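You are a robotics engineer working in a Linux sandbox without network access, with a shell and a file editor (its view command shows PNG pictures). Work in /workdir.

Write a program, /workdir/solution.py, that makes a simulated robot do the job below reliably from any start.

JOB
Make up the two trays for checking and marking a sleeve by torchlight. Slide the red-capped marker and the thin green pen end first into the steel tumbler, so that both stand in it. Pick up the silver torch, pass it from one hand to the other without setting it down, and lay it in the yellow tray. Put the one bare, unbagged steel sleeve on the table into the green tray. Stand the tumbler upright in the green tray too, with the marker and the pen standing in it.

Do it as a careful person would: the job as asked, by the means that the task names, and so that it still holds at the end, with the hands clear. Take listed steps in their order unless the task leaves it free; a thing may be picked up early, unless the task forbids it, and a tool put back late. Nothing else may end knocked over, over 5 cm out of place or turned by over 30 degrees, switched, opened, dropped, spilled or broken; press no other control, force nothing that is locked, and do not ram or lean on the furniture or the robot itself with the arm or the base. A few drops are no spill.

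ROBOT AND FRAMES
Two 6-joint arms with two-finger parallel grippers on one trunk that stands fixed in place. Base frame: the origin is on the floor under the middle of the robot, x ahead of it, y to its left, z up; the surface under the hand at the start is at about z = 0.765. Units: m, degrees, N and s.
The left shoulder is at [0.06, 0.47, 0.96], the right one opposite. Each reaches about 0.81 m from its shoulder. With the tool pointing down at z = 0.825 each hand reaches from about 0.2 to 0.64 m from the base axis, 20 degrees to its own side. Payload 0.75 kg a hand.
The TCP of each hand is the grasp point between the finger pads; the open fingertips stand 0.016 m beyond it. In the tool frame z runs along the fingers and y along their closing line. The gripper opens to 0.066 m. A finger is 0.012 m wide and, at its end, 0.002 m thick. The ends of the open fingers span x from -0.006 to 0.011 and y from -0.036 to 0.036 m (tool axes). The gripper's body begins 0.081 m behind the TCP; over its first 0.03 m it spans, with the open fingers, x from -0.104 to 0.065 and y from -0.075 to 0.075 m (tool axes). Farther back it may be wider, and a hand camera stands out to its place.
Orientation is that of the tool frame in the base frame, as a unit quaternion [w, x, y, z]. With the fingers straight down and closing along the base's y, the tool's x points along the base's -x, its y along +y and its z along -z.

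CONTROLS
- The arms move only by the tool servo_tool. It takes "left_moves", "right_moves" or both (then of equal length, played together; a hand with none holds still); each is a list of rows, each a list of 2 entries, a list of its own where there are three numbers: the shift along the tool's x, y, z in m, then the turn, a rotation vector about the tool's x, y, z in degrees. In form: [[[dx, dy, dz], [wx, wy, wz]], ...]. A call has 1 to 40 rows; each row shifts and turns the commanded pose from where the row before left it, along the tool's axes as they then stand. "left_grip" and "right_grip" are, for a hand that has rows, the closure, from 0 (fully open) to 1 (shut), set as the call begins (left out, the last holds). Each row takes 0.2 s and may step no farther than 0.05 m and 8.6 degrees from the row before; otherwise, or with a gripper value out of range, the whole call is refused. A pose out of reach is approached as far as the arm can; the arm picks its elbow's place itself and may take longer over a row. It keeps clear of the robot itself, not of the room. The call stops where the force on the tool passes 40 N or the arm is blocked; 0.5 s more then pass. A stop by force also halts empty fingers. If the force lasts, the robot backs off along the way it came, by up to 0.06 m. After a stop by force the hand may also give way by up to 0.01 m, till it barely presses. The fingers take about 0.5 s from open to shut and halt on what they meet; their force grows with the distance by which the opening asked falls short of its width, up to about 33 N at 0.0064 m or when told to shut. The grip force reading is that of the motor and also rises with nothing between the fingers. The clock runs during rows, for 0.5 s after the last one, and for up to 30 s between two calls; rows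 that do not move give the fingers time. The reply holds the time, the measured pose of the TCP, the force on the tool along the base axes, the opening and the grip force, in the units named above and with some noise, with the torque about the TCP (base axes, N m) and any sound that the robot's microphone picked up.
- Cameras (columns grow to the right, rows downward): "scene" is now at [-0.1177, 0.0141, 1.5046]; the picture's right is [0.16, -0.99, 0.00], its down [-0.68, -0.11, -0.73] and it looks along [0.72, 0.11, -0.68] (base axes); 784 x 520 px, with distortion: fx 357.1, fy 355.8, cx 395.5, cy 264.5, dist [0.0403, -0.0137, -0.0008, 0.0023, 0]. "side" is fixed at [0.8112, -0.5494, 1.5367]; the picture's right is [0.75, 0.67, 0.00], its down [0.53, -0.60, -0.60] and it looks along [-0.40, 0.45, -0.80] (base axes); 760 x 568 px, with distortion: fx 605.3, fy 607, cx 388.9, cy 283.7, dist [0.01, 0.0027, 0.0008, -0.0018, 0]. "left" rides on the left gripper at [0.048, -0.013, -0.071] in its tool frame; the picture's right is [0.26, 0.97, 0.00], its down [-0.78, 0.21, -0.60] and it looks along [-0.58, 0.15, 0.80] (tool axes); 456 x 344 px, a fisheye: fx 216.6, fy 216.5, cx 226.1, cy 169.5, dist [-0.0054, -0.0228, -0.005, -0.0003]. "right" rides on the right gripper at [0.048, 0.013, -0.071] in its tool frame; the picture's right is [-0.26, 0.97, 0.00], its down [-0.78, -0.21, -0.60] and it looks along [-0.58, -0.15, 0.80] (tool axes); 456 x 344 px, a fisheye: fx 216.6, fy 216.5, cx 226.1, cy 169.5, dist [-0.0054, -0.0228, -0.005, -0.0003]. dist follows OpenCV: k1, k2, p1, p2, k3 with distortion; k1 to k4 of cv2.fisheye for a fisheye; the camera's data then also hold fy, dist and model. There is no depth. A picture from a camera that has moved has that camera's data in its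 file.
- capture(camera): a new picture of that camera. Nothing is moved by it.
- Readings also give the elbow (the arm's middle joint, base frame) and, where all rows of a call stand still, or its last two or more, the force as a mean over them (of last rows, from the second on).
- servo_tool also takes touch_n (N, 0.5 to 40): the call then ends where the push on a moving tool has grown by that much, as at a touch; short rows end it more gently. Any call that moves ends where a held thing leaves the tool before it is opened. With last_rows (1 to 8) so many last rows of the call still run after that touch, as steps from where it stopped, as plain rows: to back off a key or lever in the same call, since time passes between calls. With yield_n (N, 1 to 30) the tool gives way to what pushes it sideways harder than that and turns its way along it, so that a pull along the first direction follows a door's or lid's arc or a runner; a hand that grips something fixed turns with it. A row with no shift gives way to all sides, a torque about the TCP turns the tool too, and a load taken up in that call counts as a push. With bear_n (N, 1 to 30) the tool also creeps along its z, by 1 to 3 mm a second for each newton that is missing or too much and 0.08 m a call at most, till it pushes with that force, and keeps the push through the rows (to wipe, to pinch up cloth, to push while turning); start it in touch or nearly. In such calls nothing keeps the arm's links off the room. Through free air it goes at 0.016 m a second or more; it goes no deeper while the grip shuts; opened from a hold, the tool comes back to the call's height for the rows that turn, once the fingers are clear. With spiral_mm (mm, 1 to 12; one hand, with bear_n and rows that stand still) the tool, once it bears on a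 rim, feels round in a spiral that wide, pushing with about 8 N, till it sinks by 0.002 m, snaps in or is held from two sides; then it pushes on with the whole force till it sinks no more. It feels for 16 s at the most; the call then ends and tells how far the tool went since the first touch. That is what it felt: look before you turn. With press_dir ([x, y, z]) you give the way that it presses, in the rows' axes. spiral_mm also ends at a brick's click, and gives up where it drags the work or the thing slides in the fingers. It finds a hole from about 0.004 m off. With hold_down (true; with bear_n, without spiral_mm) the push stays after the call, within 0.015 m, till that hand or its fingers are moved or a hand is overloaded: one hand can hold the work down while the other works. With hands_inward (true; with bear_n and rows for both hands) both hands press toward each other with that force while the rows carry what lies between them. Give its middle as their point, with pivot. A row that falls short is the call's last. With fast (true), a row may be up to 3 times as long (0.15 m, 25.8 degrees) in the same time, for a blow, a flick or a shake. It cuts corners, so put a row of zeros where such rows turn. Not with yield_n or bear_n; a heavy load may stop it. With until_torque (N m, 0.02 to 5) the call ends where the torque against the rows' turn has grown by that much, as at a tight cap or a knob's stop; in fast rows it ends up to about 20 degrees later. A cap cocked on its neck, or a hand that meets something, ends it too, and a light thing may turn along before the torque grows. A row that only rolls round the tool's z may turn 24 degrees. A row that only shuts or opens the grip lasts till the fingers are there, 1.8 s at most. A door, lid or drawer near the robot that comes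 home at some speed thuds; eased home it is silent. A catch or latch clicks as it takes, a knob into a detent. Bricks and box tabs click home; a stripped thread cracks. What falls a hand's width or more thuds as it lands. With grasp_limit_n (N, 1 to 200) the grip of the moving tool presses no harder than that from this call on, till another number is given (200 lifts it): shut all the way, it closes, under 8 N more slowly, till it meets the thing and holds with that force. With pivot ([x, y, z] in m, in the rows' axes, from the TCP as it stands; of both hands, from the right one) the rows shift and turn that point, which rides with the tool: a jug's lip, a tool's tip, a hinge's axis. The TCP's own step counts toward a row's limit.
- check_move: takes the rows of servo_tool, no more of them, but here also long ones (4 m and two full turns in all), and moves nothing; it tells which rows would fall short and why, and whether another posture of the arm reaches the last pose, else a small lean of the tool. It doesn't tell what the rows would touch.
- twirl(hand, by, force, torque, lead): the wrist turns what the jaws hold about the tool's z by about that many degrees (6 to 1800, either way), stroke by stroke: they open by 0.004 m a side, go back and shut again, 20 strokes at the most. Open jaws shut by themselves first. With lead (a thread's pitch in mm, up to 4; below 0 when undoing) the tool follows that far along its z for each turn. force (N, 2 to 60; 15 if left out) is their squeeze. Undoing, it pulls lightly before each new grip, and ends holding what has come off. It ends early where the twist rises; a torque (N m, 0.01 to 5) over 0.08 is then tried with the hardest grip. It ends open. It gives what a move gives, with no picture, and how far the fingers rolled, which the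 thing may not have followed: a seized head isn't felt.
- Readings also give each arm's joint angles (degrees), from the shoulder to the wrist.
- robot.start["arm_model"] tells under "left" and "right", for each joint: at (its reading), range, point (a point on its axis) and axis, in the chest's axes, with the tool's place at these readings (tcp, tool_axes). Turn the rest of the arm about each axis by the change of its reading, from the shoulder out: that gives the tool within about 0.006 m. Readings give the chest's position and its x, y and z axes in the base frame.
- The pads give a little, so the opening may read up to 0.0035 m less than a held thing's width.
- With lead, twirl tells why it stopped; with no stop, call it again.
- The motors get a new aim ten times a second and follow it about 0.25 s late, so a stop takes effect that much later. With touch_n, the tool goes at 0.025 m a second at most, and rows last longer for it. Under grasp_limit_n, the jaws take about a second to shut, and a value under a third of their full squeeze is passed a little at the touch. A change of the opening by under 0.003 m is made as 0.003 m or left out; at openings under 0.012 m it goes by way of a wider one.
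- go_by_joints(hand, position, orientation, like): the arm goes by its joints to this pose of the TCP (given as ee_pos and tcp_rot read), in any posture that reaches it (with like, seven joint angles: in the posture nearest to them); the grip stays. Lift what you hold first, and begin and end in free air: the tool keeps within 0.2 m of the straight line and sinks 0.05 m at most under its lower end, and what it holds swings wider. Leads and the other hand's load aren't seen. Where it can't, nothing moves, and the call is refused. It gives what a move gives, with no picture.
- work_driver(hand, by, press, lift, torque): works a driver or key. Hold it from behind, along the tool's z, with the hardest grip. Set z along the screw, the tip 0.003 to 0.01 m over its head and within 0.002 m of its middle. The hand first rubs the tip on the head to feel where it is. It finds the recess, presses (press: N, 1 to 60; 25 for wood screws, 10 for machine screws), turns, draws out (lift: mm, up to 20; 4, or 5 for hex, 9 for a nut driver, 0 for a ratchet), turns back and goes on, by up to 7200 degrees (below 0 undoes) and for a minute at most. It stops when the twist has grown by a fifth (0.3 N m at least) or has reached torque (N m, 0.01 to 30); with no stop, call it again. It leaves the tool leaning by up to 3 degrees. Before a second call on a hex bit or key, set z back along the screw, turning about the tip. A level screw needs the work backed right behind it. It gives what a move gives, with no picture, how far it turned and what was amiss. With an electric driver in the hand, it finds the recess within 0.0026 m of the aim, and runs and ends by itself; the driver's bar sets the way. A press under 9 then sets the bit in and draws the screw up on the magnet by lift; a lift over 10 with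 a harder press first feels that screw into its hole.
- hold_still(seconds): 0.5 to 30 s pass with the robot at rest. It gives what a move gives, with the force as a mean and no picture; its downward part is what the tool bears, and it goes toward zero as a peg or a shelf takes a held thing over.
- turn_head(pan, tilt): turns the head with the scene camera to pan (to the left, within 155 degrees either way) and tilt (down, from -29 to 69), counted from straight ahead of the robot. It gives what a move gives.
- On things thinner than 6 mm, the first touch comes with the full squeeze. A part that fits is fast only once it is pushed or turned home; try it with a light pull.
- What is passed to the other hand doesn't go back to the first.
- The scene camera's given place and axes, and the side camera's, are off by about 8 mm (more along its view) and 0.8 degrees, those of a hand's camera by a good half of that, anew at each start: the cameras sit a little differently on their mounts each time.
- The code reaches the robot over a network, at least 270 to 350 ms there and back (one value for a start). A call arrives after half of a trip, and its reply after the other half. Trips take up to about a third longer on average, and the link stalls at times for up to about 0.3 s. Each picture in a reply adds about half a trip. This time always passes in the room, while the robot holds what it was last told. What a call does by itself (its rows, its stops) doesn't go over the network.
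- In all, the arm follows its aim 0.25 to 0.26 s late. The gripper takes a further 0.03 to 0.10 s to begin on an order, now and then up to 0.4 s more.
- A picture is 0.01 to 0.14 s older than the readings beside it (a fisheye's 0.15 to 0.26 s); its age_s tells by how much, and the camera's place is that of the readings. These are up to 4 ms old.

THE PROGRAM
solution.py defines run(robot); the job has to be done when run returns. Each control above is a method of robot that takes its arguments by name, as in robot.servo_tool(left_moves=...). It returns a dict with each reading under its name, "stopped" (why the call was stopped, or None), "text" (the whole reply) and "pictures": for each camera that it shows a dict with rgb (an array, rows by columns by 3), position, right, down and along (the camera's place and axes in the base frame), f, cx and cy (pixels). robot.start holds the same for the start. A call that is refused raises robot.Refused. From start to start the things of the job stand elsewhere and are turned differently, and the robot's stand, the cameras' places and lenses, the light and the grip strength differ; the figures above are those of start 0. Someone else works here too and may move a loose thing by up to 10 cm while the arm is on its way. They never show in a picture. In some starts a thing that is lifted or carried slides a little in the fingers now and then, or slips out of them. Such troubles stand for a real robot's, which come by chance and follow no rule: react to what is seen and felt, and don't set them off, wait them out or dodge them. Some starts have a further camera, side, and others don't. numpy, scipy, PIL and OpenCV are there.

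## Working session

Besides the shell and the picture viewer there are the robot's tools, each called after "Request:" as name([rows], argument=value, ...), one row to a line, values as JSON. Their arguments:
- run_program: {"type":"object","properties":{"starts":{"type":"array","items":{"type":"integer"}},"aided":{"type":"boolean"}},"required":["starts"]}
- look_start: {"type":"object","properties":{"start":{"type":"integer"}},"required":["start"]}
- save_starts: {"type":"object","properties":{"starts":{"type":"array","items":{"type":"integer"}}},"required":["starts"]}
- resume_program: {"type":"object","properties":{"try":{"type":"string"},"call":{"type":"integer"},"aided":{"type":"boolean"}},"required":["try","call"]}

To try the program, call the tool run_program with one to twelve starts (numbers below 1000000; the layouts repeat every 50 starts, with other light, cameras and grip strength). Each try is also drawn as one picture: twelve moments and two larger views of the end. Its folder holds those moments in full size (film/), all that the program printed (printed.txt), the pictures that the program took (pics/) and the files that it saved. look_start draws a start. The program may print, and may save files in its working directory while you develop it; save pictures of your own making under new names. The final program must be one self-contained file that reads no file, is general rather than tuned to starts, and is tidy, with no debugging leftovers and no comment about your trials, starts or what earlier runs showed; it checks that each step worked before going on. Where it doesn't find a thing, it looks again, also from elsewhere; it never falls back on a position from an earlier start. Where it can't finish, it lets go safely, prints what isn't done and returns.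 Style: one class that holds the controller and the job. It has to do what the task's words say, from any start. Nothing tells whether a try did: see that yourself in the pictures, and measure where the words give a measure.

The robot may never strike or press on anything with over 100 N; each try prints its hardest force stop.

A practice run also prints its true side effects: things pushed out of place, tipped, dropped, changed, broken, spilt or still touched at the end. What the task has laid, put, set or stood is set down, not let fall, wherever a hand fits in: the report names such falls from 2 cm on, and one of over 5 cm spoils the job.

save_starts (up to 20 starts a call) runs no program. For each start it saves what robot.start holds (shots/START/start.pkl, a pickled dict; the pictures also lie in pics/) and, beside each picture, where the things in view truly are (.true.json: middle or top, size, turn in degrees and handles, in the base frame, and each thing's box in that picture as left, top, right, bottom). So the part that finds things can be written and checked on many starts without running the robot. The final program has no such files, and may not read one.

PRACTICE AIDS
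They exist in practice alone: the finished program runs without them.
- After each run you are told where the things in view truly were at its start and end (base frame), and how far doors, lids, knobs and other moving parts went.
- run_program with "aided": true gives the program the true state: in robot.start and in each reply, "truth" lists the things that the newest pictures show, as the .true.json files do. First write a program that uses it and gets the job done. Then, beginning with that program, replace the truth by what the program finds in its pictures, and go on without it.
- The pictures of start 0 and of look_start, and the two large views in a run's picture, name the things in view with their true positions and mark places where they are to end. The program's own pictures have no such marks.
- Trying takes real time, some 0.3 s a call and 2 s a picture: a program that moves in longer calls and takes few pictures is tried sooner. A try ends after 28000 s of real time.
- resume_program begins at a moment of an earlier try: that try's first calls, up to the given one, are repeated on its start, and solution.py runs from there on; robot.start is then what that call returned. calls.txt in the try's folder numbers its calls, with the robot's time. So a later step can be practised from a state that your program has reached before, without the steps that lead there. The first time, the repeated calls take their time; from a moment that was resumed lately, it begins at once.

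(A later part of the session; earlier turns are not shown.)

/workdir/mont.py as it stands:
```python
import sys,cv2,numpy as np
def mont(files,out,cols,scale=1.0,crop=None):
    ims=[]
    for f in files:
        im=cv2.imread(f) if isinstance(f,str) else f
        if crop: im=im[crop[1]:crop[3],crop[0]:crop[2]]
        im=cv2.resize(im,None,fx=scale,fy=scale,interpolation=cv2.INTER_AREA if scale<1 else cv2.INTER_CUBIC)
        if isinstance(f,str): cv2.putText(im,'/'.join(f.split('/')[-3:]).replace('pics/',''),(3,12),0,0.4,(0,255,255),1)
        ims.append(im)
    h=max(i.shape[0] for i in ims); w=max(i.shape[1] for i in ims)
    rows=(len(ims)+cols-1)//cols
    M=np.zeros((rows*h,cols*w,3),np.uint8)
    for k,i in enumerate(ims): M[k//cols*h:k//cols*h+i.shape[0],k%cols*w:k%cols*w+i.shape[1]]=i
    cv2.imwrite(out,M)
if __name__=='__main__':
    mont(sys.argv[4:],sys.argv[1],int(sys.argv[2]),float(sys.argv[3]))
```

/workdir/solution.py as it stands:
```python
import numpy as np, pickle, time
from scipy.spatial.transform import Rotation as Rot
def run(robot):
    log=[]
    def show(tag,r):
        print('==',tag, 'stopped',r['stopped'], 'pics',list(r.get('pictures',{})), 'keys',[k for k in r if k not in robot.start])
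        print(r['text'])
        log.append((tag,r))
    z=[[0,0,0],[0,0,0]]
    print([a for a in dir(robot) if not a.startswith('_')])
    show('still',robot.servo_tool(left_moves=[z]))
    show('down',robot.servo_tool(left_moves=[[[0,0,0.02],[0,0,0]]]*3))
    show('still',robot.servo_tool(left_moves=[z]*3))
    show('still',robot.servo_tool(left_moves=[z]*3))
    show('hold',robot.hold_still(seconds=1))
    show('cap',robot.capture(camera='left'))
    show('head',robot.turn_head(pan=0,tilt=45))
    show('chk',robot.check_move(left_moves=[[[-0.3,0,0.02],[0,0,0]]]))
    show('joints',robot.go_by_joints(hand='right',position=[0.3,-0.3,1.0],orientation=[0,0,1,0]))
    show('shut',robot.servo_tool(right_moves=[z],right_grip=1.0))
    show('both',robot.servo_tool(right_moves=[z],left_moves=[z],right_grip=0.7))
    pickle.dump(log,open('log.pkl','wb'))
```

View /workdir/v/a.png

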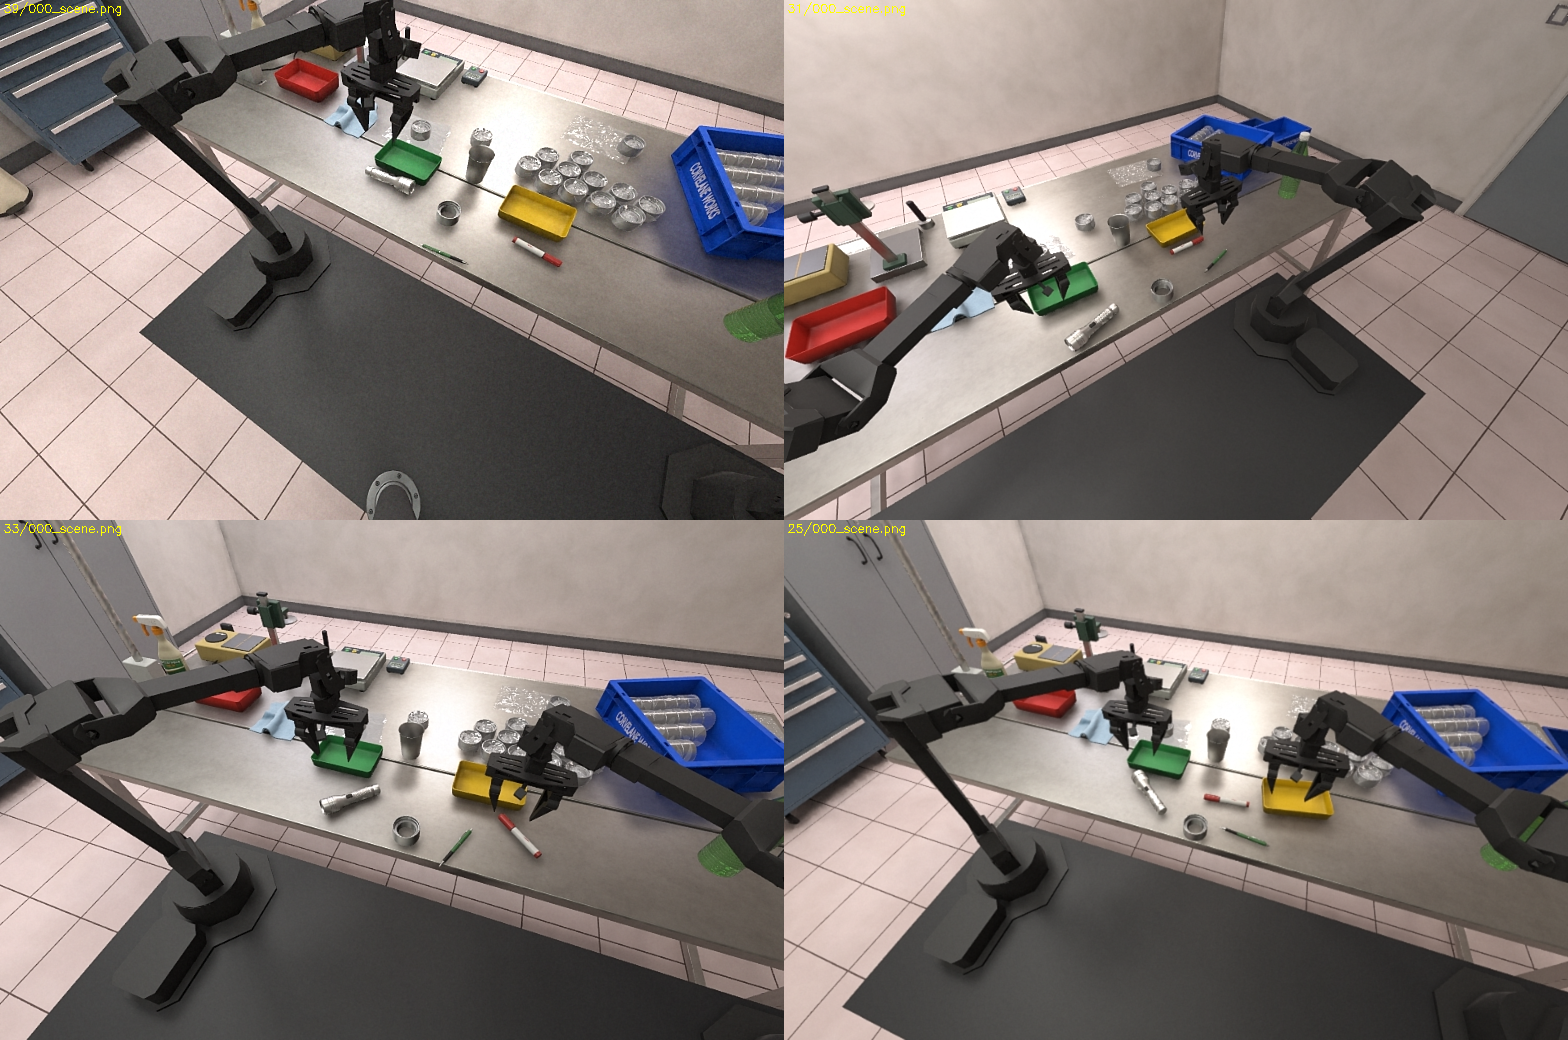

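View /workdir/v/b.png

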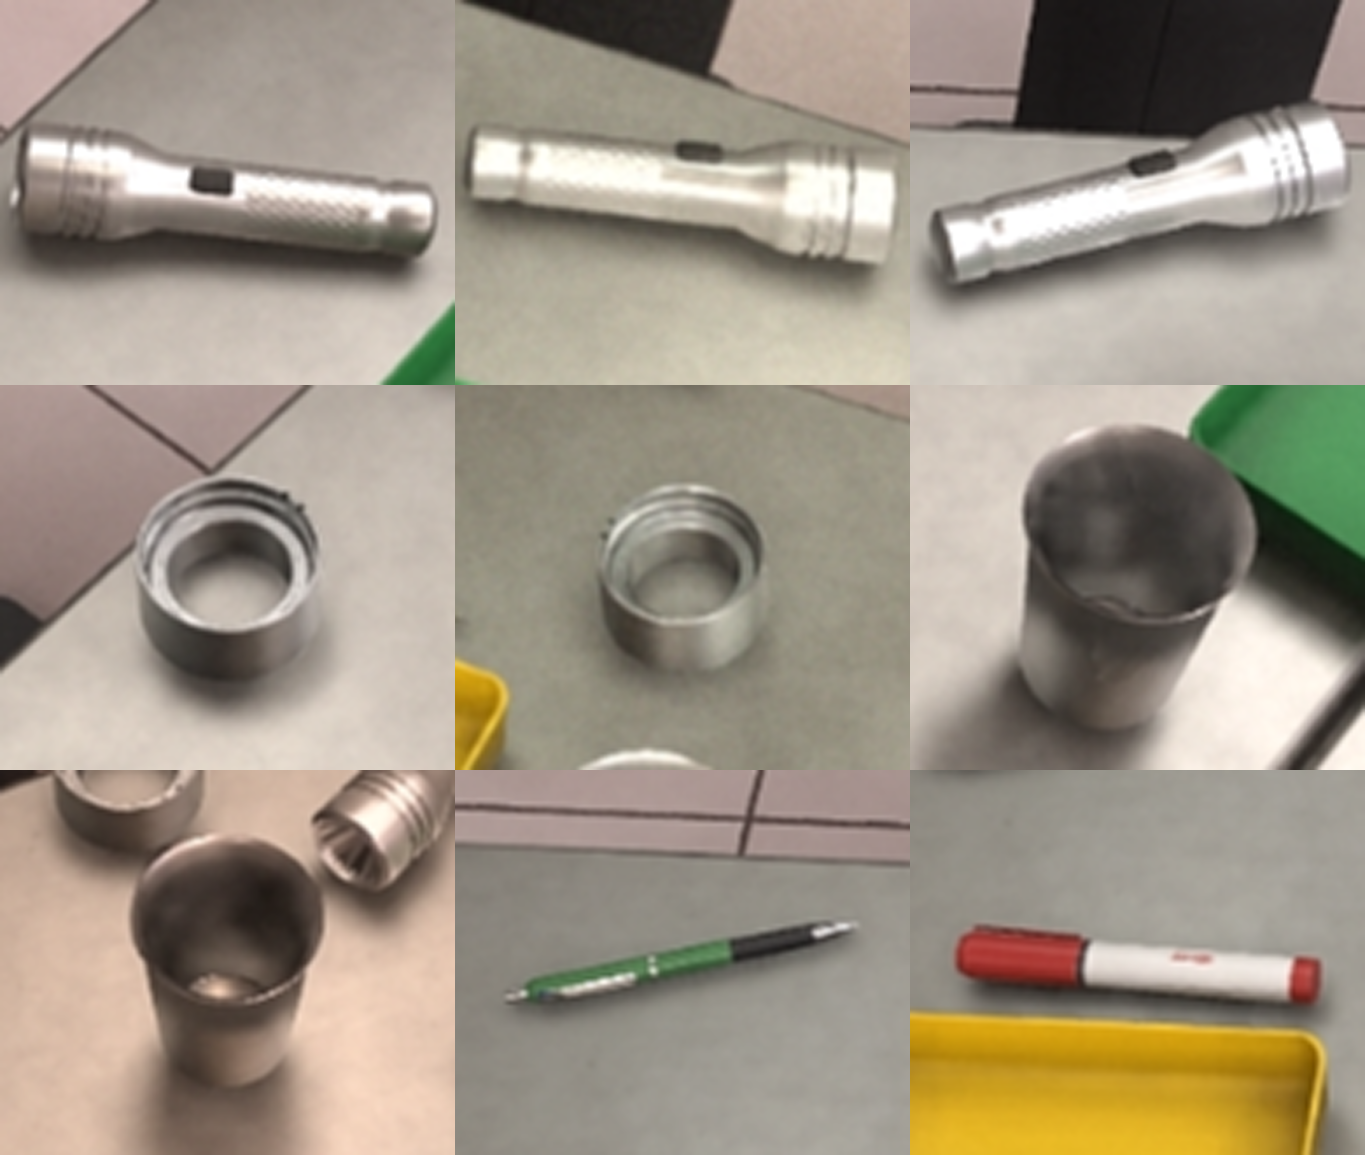

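```bash
cd /workdir; cat > geo.py <<'E'
import numpy as np, cv2, pickle, json
from scipy.spatial.transform import Rotation as Rot
TABLE=0.765
def unit(v):
    v=np.asarray(v,float); return v/np.linalg.norm(v,axis=-1,keepdims=True)
def rotv(v): return Rot.from_rotvec(v).as_matrix()
def rz(a): return rotv([0,0,a])
def ry(a): return rotv([0,a,0])
def rx(a): return rotv([a,0,0])
def q2m(q): return Rot.from_quat([q[1],q[2],q[3],q[0]]).as_matrix()
def m2q(R):
    q=Rot.from_matrix(R).as_quat(); return [float(q[3]),float(q[0]),float(q[1]),float(q[2])]
SH={'left':np.array([.06,.47,.96]),'right':np.array([.06,-.47,.96])}
SG={'left':-1,'right':1}
L1,A1,L2,L3=0.3059,np.arctan2(.06,.3),0.3,0.1997
LO=np.radians([-175,-104,2,-175,-105,-175]); HI=np.radians([175,70,178,175,126,175])
def fk(h,q):
    s=SG[h]; R=rz(s*q[0]); e=SH[h]+R@ry(q[1]+A1)@[0,0,L1]
    R=R@ry(q[1]+q[2]); w=e+R@[0,0,L2]
    R=R@rz(s*q[3])@ry(q[4])@rz(s*q[5])
    return w+R[:,2]*L3,R
def ik(h,p,R,flip=False):
    s=SG[h]; w=p-R[:,2]*L3-SH[h]; d=np.linalg.norm(w)
    if d>L1+L2-1e-4 or d<.1: return None
    az=np.arctan2(w[1],w[0]); t=np.arctan2(np.hypot(w[0],w[1]),w[2])
    a=t-np.arccos((L1**2+d*d-L2**2)/(2*L1*d)); b=t+np.arccos((L2**2+d*d-L1**2)/(2*L2*d))
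    M=(rz(az)@ry(b)).T@R
    q5=np.arccos(np.clip(M[2,2],-1,1)); q4=np.arctan2(M[1,2],M[0,2]); q6=np.arctan2(M[2,1],-M[2,0])
    if flip: q5=-q5; q4=q4-np.pi*np.sign(q4); q6=q6-np.pi*np.sign(q6)
    return np.array([s*az,a-A1,b-a+A1,s*q4,q5,s*q6])
def q7(q): 
    d=np.degrees(q); return [float(x) for x in [d[0],d[1],0,d[2],d[3],d[4],d[5]]]
def q6(a): return np.radians([a[0],a[1],a[3],a[4],a[5],a[6]])
DOWN=np.diag([-1.,1,-1])
def camR(c): return np.array([c['right'],c['down'],c['along']],float).T
def project(c,P,R=None,t=None):
    R=camR(c) if R is None else R; t=np.asarray(c['position']) if t is None else t
    X=(np.asarray(P,float)-t)@R; k=c['dist']
    if c['model']=='fisheye':
        r=np.hypot(X[...,0],X[...,1])+1e-12; th=np.arctan2(r,X[...,2]); t2=th*th
        s=th*(1+t2*(k[0]+t2*(k[1]+t2*(k[2]+t2*k[3]))))/r
        x,y=X[...,0]*s,X[...,1]*s
    else:
        x,y=X[...,0]/X[...,2],X[...,1]/X[...,2]; r2=x*x+y*y; g=1+r2*(k[0]+r2*(k[1]+r2*k[4]))
        x,y=x*g+2*k[2]*x*y+k[3]*(r2+2*x*x),y*g+k[2]*(r2+2*y*y)+2*k[3]*x*y
    return np.stack([c['f']*x+c['cx'],c['fy']*y+c['cy']],-1)
E
python3 - <<'E'
from geo import *
for s in [0,5,31,39]:
    st=pickle.load(open(f'shots/{s}/start.pkl','rb'))
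    for h in ['left','right']:
        q=q6(st['arm_model'][h]['at']); p,R=fk(h,q)
        print(np.round(p-st[h+'_ee_pos'],4), np.round(np.degrees(Rot.from_matrix(R.T@q2m(st[h+'_tcp_rot'])).as_rotvec()),2), np.round(np.degrees(ik(h,p,R)-q),3), np.round(np.degrees(q),1))
        c=st['pictures'][h]; Rt=q2m(st[h+'_tcp_rot']); print('   cam',np.round(Rt.T@(c['position']-st[h+'_ee_pos']),4),np.round((Rt.T@camR(c)).T.ravel(),3),c['f'],c['cx'],c['cy'],c['rgb'].shape)
    c=st['pictures']['scene']; print(c['position'],c['f'],c['rgb'].shape)
E
cat > x1.py <<'E'
def run(robot):
    rng=np.random.default_rng(int(abs(robot.start['left_ee_pos'][0])*1e4))
    log=[('start',robot.start)]
    T={t['name']:np.array(t['centre']) for t in robot.start['truth'] if 'centre' in t}
    def go(h,p,R):
        q=ik(h,np.array(p),R)
        if q is None or (q<LO+.05).any() or (q>HI-.05).any(): return None
        try: r=robot.go_by_joints(hand=h,position=[float(x) for x in p],orientation=m2q(R),like=q7(q))
        except robot.Refused as e: print('refused',h,p,e); return None
        log.append(('go',dict(r,hand=h,aim=(p,R))))
        print(h,np.round(p,3),np.round((np.array(r[h+'_ee_pos'])-p)*1000),np.round(np.degrees(Rot.from_matrix(R.T@q2m(r[h+'_tcp_rot'])).as_rotvec()),1),r[h+'_joint angles'],q7(q.round(2))[-1].__round__(),r['stopped'])
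        return r
    park={'left':([0.2,0.28,1.05],rz(-.9)@DOWN),'right':([0.2,-0.28,1.05],rz(.9)@DOWN)}
    for h in park: go(h,*park[h])
    robot.turn_head(pan=0,tilt=48)
    log.append(('cap',robot.capture(camera='scene')))
    for h in park:
        n=0
        while n<16:
            p=np.array([rng.uniform(.33,.58),-SG[h]*rng.uniform(-.08,.3),rng.uniform(.92,1.02)])
            az=np.arctan2(*(p-SH[h])[1::-1])
            R=rz(az)@ry(-np.radians(rng.uniform(-15,35)))@rx(np.radians(rng.uniform(-15,15)))@rz(np.radians(rng.uniform(-130,130)))@DOWN
            if (p+R@[-.104,0,-.081])[2]<.92: continue
            if go(h,p,R) is None: continue
            r=robot.hold_still(seconds=0.5)
            log.append(('cap',dict(r,**{k:v for k,v in robot.capture(camera=h).items() if k in('pictures','truth')})))
            n+=1
        go(h,*park[h])
    pickle.dump(log,open('log.pkl','wb'))
E
cat geo.py x1.py > solution.py
```

```text
[ 0.     -0.0002 -0.0004] [ 0.01 -0.05 -0.08] [ 0.  0. -0. -0.  0.  0.] [54.  27.5 55.3  0.  98.  53.9]
   cam [ 0.0479 -0.0131 -0.0713] [ 0.254  0.967 -0.001 -0.775  0.204 -0.598 -0.578  0.152  0.802] 216.6 226.1 169.5 (344, 456, 3)
[0.0003 0.0004 0.0001] [0.01 0.03 0.03] [ 0.  0. -0.  0.  0.  0.] [49.5  1.8 82.   0.1 96.8 49.3]
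   cam [ 0.0481  0.0129 -0.0718] [-0.258  0.966 -0.002 -0.774 -0.207 -0.598 -0.579 -0.153  0.801] 216.6 226.1 169.5 (344, 456, 3)
[-0.1177  0.0141  1.5046] 357.1 (520, 784, 3)
[ 0.0003 -0.0003  0.0001] [ 0.02 -0.04 -0.  ] [0. 0. 0. 0. 0. 0.] [59.7 10.  73.9  0.1 96.9 59.6]
   cam [ 0.0484 -0.0133 -0.0716] [ 0.256  0.967 -0.001 -0.775  0.205 -0.597 -0.577  0.154  0.802] 216.6 226.1 169.5 (344, 456, 3)
[ 0.0002  0.0002 -0.0001] [-0.02 -0.08  0.06] [-0.  0. -0. -0.  0. -0.] [42.6 15.9 82.4  0.  82.4 42.6]
   cam [ 0.0478  0.0129 -0.0722] [-0.256  0.967 -0.    -0.776 -0.206 -0.596 -0.576 -0.153  0.803] 216.6 226.1 169.5 (344, 456, 3)
[-0.1313  0.0179  1.4867] 337.4 (520, 784, 3)
[ 0.     -0.0002 -0.0004] [ 0.02 -0.07  0.02] [ 0. -0.  0. -0. -0.  0.] [58.2 48.1 34.2  0.  98.8 58.1]
   cam [ 0.0471 -0.0127 -0.0716] [ 0.257  0.966  0.    -0.776  0.207 -0.595 -0.575  0.153  0.804] 216.6 226.1 169.5 (344, 456, 3)
[0.0004 0.0002 0.0001] [ 0.06 -0.01 -0.02] [-0.  0.  0. -0.  0. -0.] [  9.6 -22.1 119.6   0.   83.    9.5]
   cam [ 0.0485  0.013  -0.0722] [-0.257  0.966  0.    -0.776 -0.206 -0.596 -0.576 -0.153  0.803] 216.6 226.1 169.5 (344, 456, 3)
[-0.1353 -0.0483  1.498 ] 296.5 (520, 784, 3)
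[ 0.0004 -0.0002  0.0001] [ 0.04 -0.02 -0.01] [-0. -0.  0. -0. -0. -0.] [ 21.7 -13.4 102.8   0.2  90.8  21.7]
   cam [ 0.0471 -0.0123 -0.0717] [ 0.257  0.967  0.001 -0.775  0.206 -0.598 -0.578  0.153  0.801] 216.6 226.1 169.5 (344, 456, 3)
[ 0.0004 -0.0001 -0.    ] [0.06 0.05 0.06] [ 0. -0.  0.  0. -0.  0.] [-1.930e+01  5.600e+00  1.059e+02  1.000e-01  7.060e+01 -1.920e+01]
   cam [ 0.0483  0.0122 -0.0722] [-0.256  0.967 -0.001 -0.774 -0.205 -0.599 -0.579 -0.153  0.801] 216.6 226.1 169.5 (344, 456, 3)
[-0.1454  0.0381  1.481 ] 311.2 (520, 784, 3)
```

Request:
run_program(starts=[0,1,6], aided=true)

```text
start 0: the program ran to its end; ended at 138 s after 102 calls; force stops 0; side effects: none; picture: runs/004_start0/film.png
truly, at the start (base frame, m): marker pen middle [0.386, -0.253, 0.774], turned 135.0 degrees; tumbler top [0.651, -0.092, 0.769], turned -68.0 degrees; pen middle [0.391, -0.148, 0.77], turned 0.0 degrees; torch middle [0.396, 0.131, 0.787], turned 70.0 degrees; yellow sample tray top [0.565, -0.316, 0.767], turned -79.0 degrees; bare steel sleeve middle [0.411, -0.067, 0.782], turned -111.0 degrees; green bore-ok tray top [0.56, 0.12, 0.767], turned 90.0 degrees; steel tumbler middle [0.651, -0.092, 0.814], turned -68.0 degrees; green bore-ok tray middle [0.56, 0.12, 0.782], turned 90.0 degrees; yellow sample tray middle [0.565, -0.316, 0.782], turned -79.0 degrees
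truly, at the end (base frame, m): marker pen middle [0.386, -0.253, 0.774], turned 135.0 degrees; tumbler top [0.651, -0.092, 0.769], turned -68.0 degrees; pen middle [0.391, -0.148, 0.77], turned 0.0 degrees; torch middle [0.396, 0.131, 0.787], turned 70.0 degrees; yellow sample tray top [0.565, -0.316, 0.767], turned -79.0 degrees; bare steel sleeve middle [0.411, -0.067, 0.782], turned -111.0 degrees; green bore-ok tray top [0.56, 0.12, 0.767], turned 90.0 degrees; steel tumbler middle [0.651, -0.092, 0.814], turned -68.0 degrees
30.6, 0.0, 74.6, -7.7, 52.4, 32.4] 32 None
left [0.513 0.278 0.998] [ -0.   0. -25.] [-2.8  0.4  0.1] [19.1, 24.7, 0.0, 72.6, 9.8, 79.1, 75.2] 76 None
left [ 0.454 -0.036  0.972] [ -1.   4. -11.] [ 1.3 -0.5 -0.4] [53.6, 40.5, 0.0, 52.6, -6.3, 57.6, -101.3] -101 None
left [0.394 0.169 1.003] [ -0.  -2. -15.] [ 2.3 -0.5  0.5] [47.1, 1.0, 0.0, 109.2, -17.5, 39.7, -82.1] -81 None
left [0.505 0.28  0.94 ] [-3.  1. -6.] [-0.   1.   0.4] [21.4, 21.8, 0.0, 84.7, 4.8, 65.9, -21.7] -22 None
left [0.2  0.28 1.05] [ 2. -3. -5.] [ 0.2  0.7 -0.1] [53.4, -22.1, 0.0, 115.0, 0.2, 87.8, 1.9] 2 None
right [ 0.422 -0.197  0.956] [-6. -2. -5.] [-1.2  0.5  0.2] [42.1, 11.4, 0.0, 98.4, -13.3, 57.3, -47.2] -48 None
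right [ 0.34  -0.291  1.014] [ 1.  1. -8.] [-1.1  0.9 -0.6] [37.0, -19.6, 0.0, 124.8, -9.6, 49.2, -46.4] -46 None
right [0.413 0.054 0.922] [  1.  -3. -10.] [-1.1  0.5  0.7] [52.6, 51.9, 0.0, 37.6, 10.7, 74.3, -92.3] -93 None
right [ 0.525 -0.288  0.964] [ -0.   2. -25.] [-2.1  1.  -1.4] [26.7, 46.5, 0.0, 43.4, -13.2, 107.8, -59.0] -58 None
right [ 0.335 -0.149  1.   ] [  2.   0. -16.] [-2.5 -0.7  0.2] [55.6, 15.5, 0.0, 85.0, -13.5, 83.0, -101.0] -101 None
right [ 0.512 -0.188  1.007] [-1.  0. -7.] [-0.8  0.8 -0.3] [27.4, 44.5, 0.0, 33.7, 13.1, 106.2, -66.0] -65 None
right [ 0.552 -0.146  0.977] [ -0.  -2. -28.] [-2.4  2.4 -0.8] [39.1, 30.3, 0.0, 74.0, -23.2, 49.5, -27.9] -28 None
right [ 0.495 -0.254  0.942] [ -0.   1. -21.] [-0.9  1.8 -0.3] [26.7, 25.6, 0.0, 80.7, -0.7, 69.5, -35.6] -36 None
right [ 0.483 -0.286  0.973] [ -3.   1. -23.] [ 2.9  0.5 -0.7] [25.1, 22.2, 0.0, 80.4, -3.5, 78.0, 82.5] 83 None
right [ 0.413 -0.074  0.932] [-2. -5. -7.] [ 1.2 -0.3  0. ] [48.1, 33.0, 0.0, 67.7, 0.0, 74.2, 94.6] 95 None
right [0.371 0.028 0.921] [-2. -5. -9.] [1.2 0.8 0.9] [57.2, 38.9, 0.0, 60.9, 2.1, 65.0, 49.9] 49 None
right [ 0.575 -0.147  0.996] [ -1.  -0. -10.] [1.3 0.5 0.1] [27.0, 47.9, 0.0, 31.3, 15.6, 86.6, 49.2] 49 None
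right [ 0.364 -0.265  0.99 ] [  1.   0. -13.] [-2.2 -0.1  0.6] [33.6, 7.2, 0.0, 97.1, 0.8, 81.4, -89.4] -90 None
right [ 0.333 -0.03   0.977] [-2. -5. -8.] [-0.7  1.  -0.3] [62.3, 18.6, 0.0, 85.3, -13.2, 56.4, -21.5] -21 None
right [ 0.52  -0.232  1.014] [  0.   2. -22.] [ 2.5 -0.4 -0.5] [30.4, 14.2, 0.0, 89.5, -10.3, 47.8, 105.8] 106 None
right [ 0.384 -0.013  0.961] [ 0. -3. -8.] [-0.7  0.3  0.4] [51.3, 36.9, 0.0, 56.2, 8.9, 78.3, -79.8] -80 None
right [ 0.2  -0.28  1.05] [ 2.  3. -5.] [-0.3  0.9 -0.4] [53.4, -21.9, 0.0, 114.9, 0.3, 87.9, 1.5] 2 None

start 1: the program ran to its end; ended at 142 s after 102 calls; force stops 0; side effects: none; picture: runs/004_start1/film.png
truly, at the start (base frame, m): marker pen middle [0.42, -0.16, 0.774], turned 90.0 degrees; tumbler top [0.525, 0.048, 0.769], turned 100.0 degrees; pen middle [0.37, -0.201, 0.77], turned -96.0 degrees; torch middle [0.399, 0.194, 0.787], turned -145.0 degrees; yellow sample tray top [0.508, -0.17, 0.767], turned -89.0 degrees; bare steel sleeve middle [0.349, -0.014, 0.782], turned 165.0 degrees; green bore-ok tray top [0.56, 0.22, 0.767], turned 90.0 degrees; steel tumbler middle [0.525, 0.048, 0.814], turned 100.0 degrees; yellow sample tray middle [0.508, -0.17, 0.782], turned -89.0 degrees; green bore-ok tray middle [0.56, 0.22, 0.782], turned 90.0 degrees
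truly, at the end (base frame, m): marker pen middle [0.42, -0.16, 0.774], turned 90.0 degrees; tumbler top [0.514, -0.023, 0.769], turned 102.0 degrees; pen middle [0.37, -0.201, 0.77], turned -96.0 degrees; torch middle [0.399, 0.194, 0.787], turned -145.0 degrees; yellow sample tray top [0.508, -0.17, 0.767], turned -89.0 degrees; bare steel sleeve middle [0.349, -0.014, 0.782], turned 165.0 degrees; green bore-ok tray top [0.56, 0.22, 0.767], turned 90.0 degrees; steel tumbler middle [0.514, -0.023, 0.814], turned 102.0 degrees; yellow sample tray middle [0.508, -0.17, 0.782], turned -89.0 degrees
[34.2, 10.3, 0.0, 109.5, -19.0, 30.5, 88.8] 89 None
left [0.429 0.002 1.011] [-0.  3. -9.] [ 0.6  0.9 -0.3] [55.3, 28.7, 0.0, 65.4, -13.0, 57.1, -17.7] -18 None
left [0.475 0.259 0.956] [  1.  -0. -20.] [ 2.2  0.6 -0.6] [23.4, 21.6, 0.0, 84.7, 8.9, 70.5, -78.8] -79 None
left [0.429 0.048 0.962] [-1.  3. -8.] [ 0.9 -0.6 -0.4] [51.5, 34.5, 0.0, 60.4, -8.2, 73.9, -102.2] -103 None
left [0.493 0.125 0.995] [-1. -0. -8.] [0.7 0.3 0.6] [41.2, 41.3, 0.0, 41.1, -6.9, 94.1, -87.1] -87 None
left [0.2  0.28 1.05] [ 2. -1. -5.] [-0.1  1.6  0. ] [53.4, -21.7, 0.0, 114.8, -0.1, 88.6, 1.7] 2 None
right [ 0.453 -0.159  0.926] [-5. -2. -6.] [ 1.4  0.4 -0.4] [40.6, 18.6, 0.0, 94.7, -7.4, 46.9, 83.9] 84 None
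right [ 0.46  -0.136  0.967] [-2. -1. -8.] [-1.  -0.5  0.2] [37.9, 31.7, 0.0, 63.4, 5.3, 81.7, -127.3] -128 None
right [0.373 0.072 0.934] [ -1.  -4. -10.] [-1.3  0.8 -0.2] [60.9, 41.8, 0.0, 55.2, -3.4, 59.6, -60.3] -60 None
right [ 0.461 -0.246  0.932] [ -1.   1. -19.] [ 1.9 -0.7 -0.3] [27.5, 24.6, 0.0, 84.0, 4.4, 72.7, 105.7] 106 None
right [ 0.547 -0.079  1.007] [ -2.  -2. -10.] [0.5 1.5 0.6] [36.3, 39.0, 0.0, 47.3, 8.1, 68.0, 11.1] 10 None
right [ 0.558 -0.195  0.957] [ -2.   0. -25.] [-2.  -1.7  0.7] [26.3, 26.5, 0.0, 82.3, 11.8, 42.8, -139.6] -140 None
right [ 0.518 -0.178  1.007] [-0. -1. -8.] [-0.7 -0.1 -0.3] [36.8, 33.7, 0.0, 53.1, -12.0, 86.0, -98.8] -99 None
right [ 0.337 -0.043  0.958] [ 0. -1. -7.] [-0.2  0.9 -0.1] [57.7, 45.0, 0.0, 42.1, -2.1, 106.1, -28.2] -28 None
right [ 0.378 -0.274  0.995] [ -1.   2. -13.] [ 0.1  2.  -1.1] [38.8, 9.9, 0.0, 93.8, -13.1, 85.5, 10.2] 11 None
right [ 0.441 -0.271  0.986] [ -1.   1. -15.] [ 1.3  2.  -0.4] [30.1, 5.0, 0.0, 102.9, -6.3, 55.2, 35.1] 36 None
right [0.47  0.069 0.931] [  0.  -3. -12.] [-0.8  1.1  0.8] [47.9, 54.7, 0.0, 34.9, 17.8, 62.4, -63.0] -64 None
right [ 0.366 -0.046  1.009] [  2.   2. -26.] [ 2.1 -1.1 -0.6] [55.8, 43.8, 0.0, 37.4, -4.5, 105.2, 119.0] 120 None
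right [ 0.53  -0.099  0.964] [ -2.  -1. -28.] [-2.9 -1.2  0.8] [33.5, 43.0, 0.0, 50.0, 15.4, 73.7, -122.3] -123 None
right [ 0.389 -0.274  0.945] [ -0.  -1. -12.] [ 0.   2.1 -0.6] [37.4, 1.9, 0.0, 114.8, -16.6, 52.0, 20.5] 21 None
right [ 0.484 -0.287  0.938] [-6. -1. -7.] [ 0.2  1.5 -0.2] [25.2, 7.2, 0.0, 111.5, -7.2, 32.7, 10.0] 10 None
right [ 0.528 -0.215  0.949] [-4. -1. -8.] [0.2 1.3 0. ] [22.2, 19.0, 0.0, 94.0, 27.4, 40.4, -25.6] -26 None
right [ 0.2  -0.28  1.05] [ 2.  2. -4.] [-0.2  0.7 -0. ] [53.4, -22.2, 0.0, 115.0, 0.2, 87.8, 1.7] 2 None

start 6: the program ran to its end; ended at 138 s after 102 calls; force stops 0; side effects: none; picture: runs/004_start6/film.png
truly, at the start (base frame, m): marker pen middle [0.422, -0.227, 0.774], turned -107.0 degrees; tumbler top [0.458, 0.015, 0.769], turned -36.0 degrees; pen middle [0.344, -0.136, 0.77], turned 75.0 degrees; torch middle [0.38, 0.17, 0.787], turned -66.0 degrees; yellow sample tray top [0.554, -0.175, 0.767], turned 74.0 degrees; bare steel sleeve middle [0.328, 0.028, 0.782], turned 94.0 degrees; green bore-ok tray top [0.559, 0.21, 0.767], turned 93.0 degrees; steel tumbler middle [0.458, 0.015, 0.814], turned -36.0 degrees; green bore-ok tray middle [0.559, 0.21, 0.782], turned 93.0 degrees; yellow sample tray middle [0.554, -0.175, 0.782], turned 74.0 degrees; bagged steel sleeve middle [0.715, 0.26, 0.785], turned 130.0 degrees; milky bag middle [0.716, 0.278, 0.767]; milky bag middle [0.719, 0.268, 0.766]; bagged steel sleeve middle [0.713, -0.189, 0.783], turned -172.0 degrees; bagged steel sleeve middle [0.713, -0.265, 0.783], turned 112.0 degrees; light blue rag middle [0.674, 0.512, 0.774], its own corners [[0.725, 0.489, 0.768], [0.745, 0.603, 0.768], [0.592, 0.592, 0.768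], [0.582, 0.433, 0.769]], 79% lying open
truly, at the end (base frame, m): marker pen middle [0.422, -0.227, 0.774], turned -107.0 degrees; tumbler top [0.458, 0.015, 0.769], turned -36.0 degrees; pen middle [0.344, -0.136, 0.77], turned 75.0 degrees; torch middle [0.38, 0.17, 0.787], turned -66.0 degrees; yellow sample tray top [0.554, -0.175, 0.767], turned 74.0 degrees; bare steel sleeve middle [0.328, 0.028, 0.782], turned 94.0 degrees; green bore-ok tray top [0.559, 0.21, 0.767], turned 93.0 degrees; steel tumbler middle [0.458, 0.015, 0.814], turned -36.0 degrees
40.7, 0.0, 60.2, -3.1, 54.9, -111.6] -112 None
left [0.511 0.192 1.013] [ -1.  -2. -30.] [-0.8  3.1  1.4] [36.4, 36.8, 0.0, 50.6, -11.9, 92.3, 18.3] 19 None
left [ 0.332 -0.058  0.946] [  0.   3. -27.] [ 2.4 -1.9 -0.4] [61.0, 33.8, 0.0, 71.5, 6.5, 49.3, -133.1] -133 None
left [0.441 0.071 0.943] [ -2.  -0. -24.] [ 2.5 -0.5  0.4] [44.4, 26.1, 0.0, 84.0, 8.2, 45.4, -110.9] -111 None
left [0.34  0.05  0.986] [ -1.   3. -26.] [-2.5  1.9 -0.4] [50.4, 25.0, 0.0, 75.7, 15.5, 72.8, 43.4] 44 None
left [0.2  0.28 1.05] [ 2. -3. -4.] [ 0.2  0.8 -0.5] [53.3, -21.9, 0.0, 114.8, 0.4, 88.0, 2.3] 2 None
right [ 0.503 -0.228  0.977] [-6. -2. -8.] [ 1.4  0.6 -0.5] [27.0, 20.5, 0.0, 80.2, 5.0, 66.9, 60.1] 61 None
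right [ 0.447 -0.137  0.924] [-2. -3. -7.] [-0.8  0.4  0.3] [41.7, 35.3, 0.0, 65.0, -2.7, 82.5, -72.3] -73 None
right [ 0.401 -0.109  1.   ] [  1.   0. -21.] [-2.5 -0.8  0.3] [50.1, 21.8, 0.0, 76.3, -9.2, 72.7, -100.7] -101 None
right [ 0.418 -0.152  0.928] [-3. -1. -6.] [-0.6 -0.2 -0.1] [46.3, 35.2, 0.0, 65.7, -10.9, 91.4, -108.2] -108 None
right [ 0.579 -0.261  0.966] [-5. -1. -9.] [-1.4  0.6 -0.5] [24.0, 36.9, 0.0, 54.9, -5.5, 80.3, -75.1] -75 None
right [ 0.545 -0.186  1.012] [  2.  -1. -26.] [-1.4  2.8 -0.2] [30.2, 28.2, 0.0, 66.0, -0.3, 65.3, -32.8] -33 None
right [ 0.558 -0.145  0.994] [ -3.  -4. -10.] [-1.4  1.1  0.1] [37.7, 32.1, 0.0, 61.9, -15.9, 62.9, -37.7] -38 None
right [ 0.569 -0.232  0.936] [ 1.  1. -2.] [ 0.2  0.1 -0.6] [24.7, 32.6, 0.0, 68.0, 1.4, 63.0, 8.4] 9 None
right [ 0.495 -0.232  0.993] [  1.   1. -19.] [0.5 2.5 0. ] [22.0, 10.9, 0.0, 99.4, 25.7, 42.2, -8.7] -9 None
right [ 0.491 -0.116  0.922] [-3. -3. -8.] [-0.7  0.5  0.3] [40.3, 34.3, 0.0, 68.3, -3.0, 65.3, -33.3] -33 None
right [ 0.411 -0.145  0.969] [  1.  -1. -19.] [-2.1  1.3  0.4] [44.2, 18.7, 0.0, 86.5, -4.3, 64.4, -55.8] -56 None
right [ 0.547 -0.144  0.993] [-3. -1. -8.] [-1.   0.6  0.2] [30.3, 35.8, 0.0, 53.6, 10.9, 73.5, -69.3] -69 None
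right [ 0.344 -0.24   0.953] [  0.  -1. -10.] [-1.4  1.2 -0.2] [38.5, -5.7, 0.0, 122.0, 1.0, 44.2, -54.1] -54 None
right [ 0.423 -0.11   1.004] [-1. -3. -7.] [ 0.9  0.5 -0.4] [48.5, 22.5, 0.0, 72.1, -10.1, 74.3, 79.0] 80 None
right [ 0.362 -0.051  1.004] [  2.  -0. -21.] [1.9 2.  0.4] [55.4, 15.5, 0.0, 88.2, -4.6, 50.3, 41.8] 41 None
right [ 0.524 -0.026  0.968] [ -3.  -0. -10.] [ 0.1  1.  -0.1] [44.8, 50.1, 0.0, 33.0, -3.1, 75.1, 7.3] 7 None
right [ 0.2  -0.28  1.05] [ 3.  3. -4.] [-0.   0.6  0. ] [53.5, -22.1, 0.0, 114.9, 0.0, 87.8, 2.0] 2 None
```

```bash
cd /workdir; ls runs/004_start0/pics | head -30 | tr '\n' ' '; python3 mont.py v/a.png 2 1.0 $(ls runs/004_start{0,1,6}/pics/*_scene.png | grep -v 000_) runs/004_start6/film/05*; python3 mont.py v/b.png 4 1.0 $(ls runs/004_start6/pics/*_{left,right}.png | grep -v 000_ | awk 'NR%2==0')
```

```text
000_left.json 000_left.png 000_right.json 000_right.png 000_scene.json 000_scene.png 000_side.json 000_side.png 005_scene.json 005_scene.png 008_left.json 008_left.png 012_left.json 012_left.png 016_left.json 016_left.png 019_left.json 019_left.png 023_left.json 023_left.png 027_left.json 027_left.png 031_left.json 031_left.png 034_left.json 034_left.png 038_left.json 038_left.png 042_left.json 042_left.png 
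```

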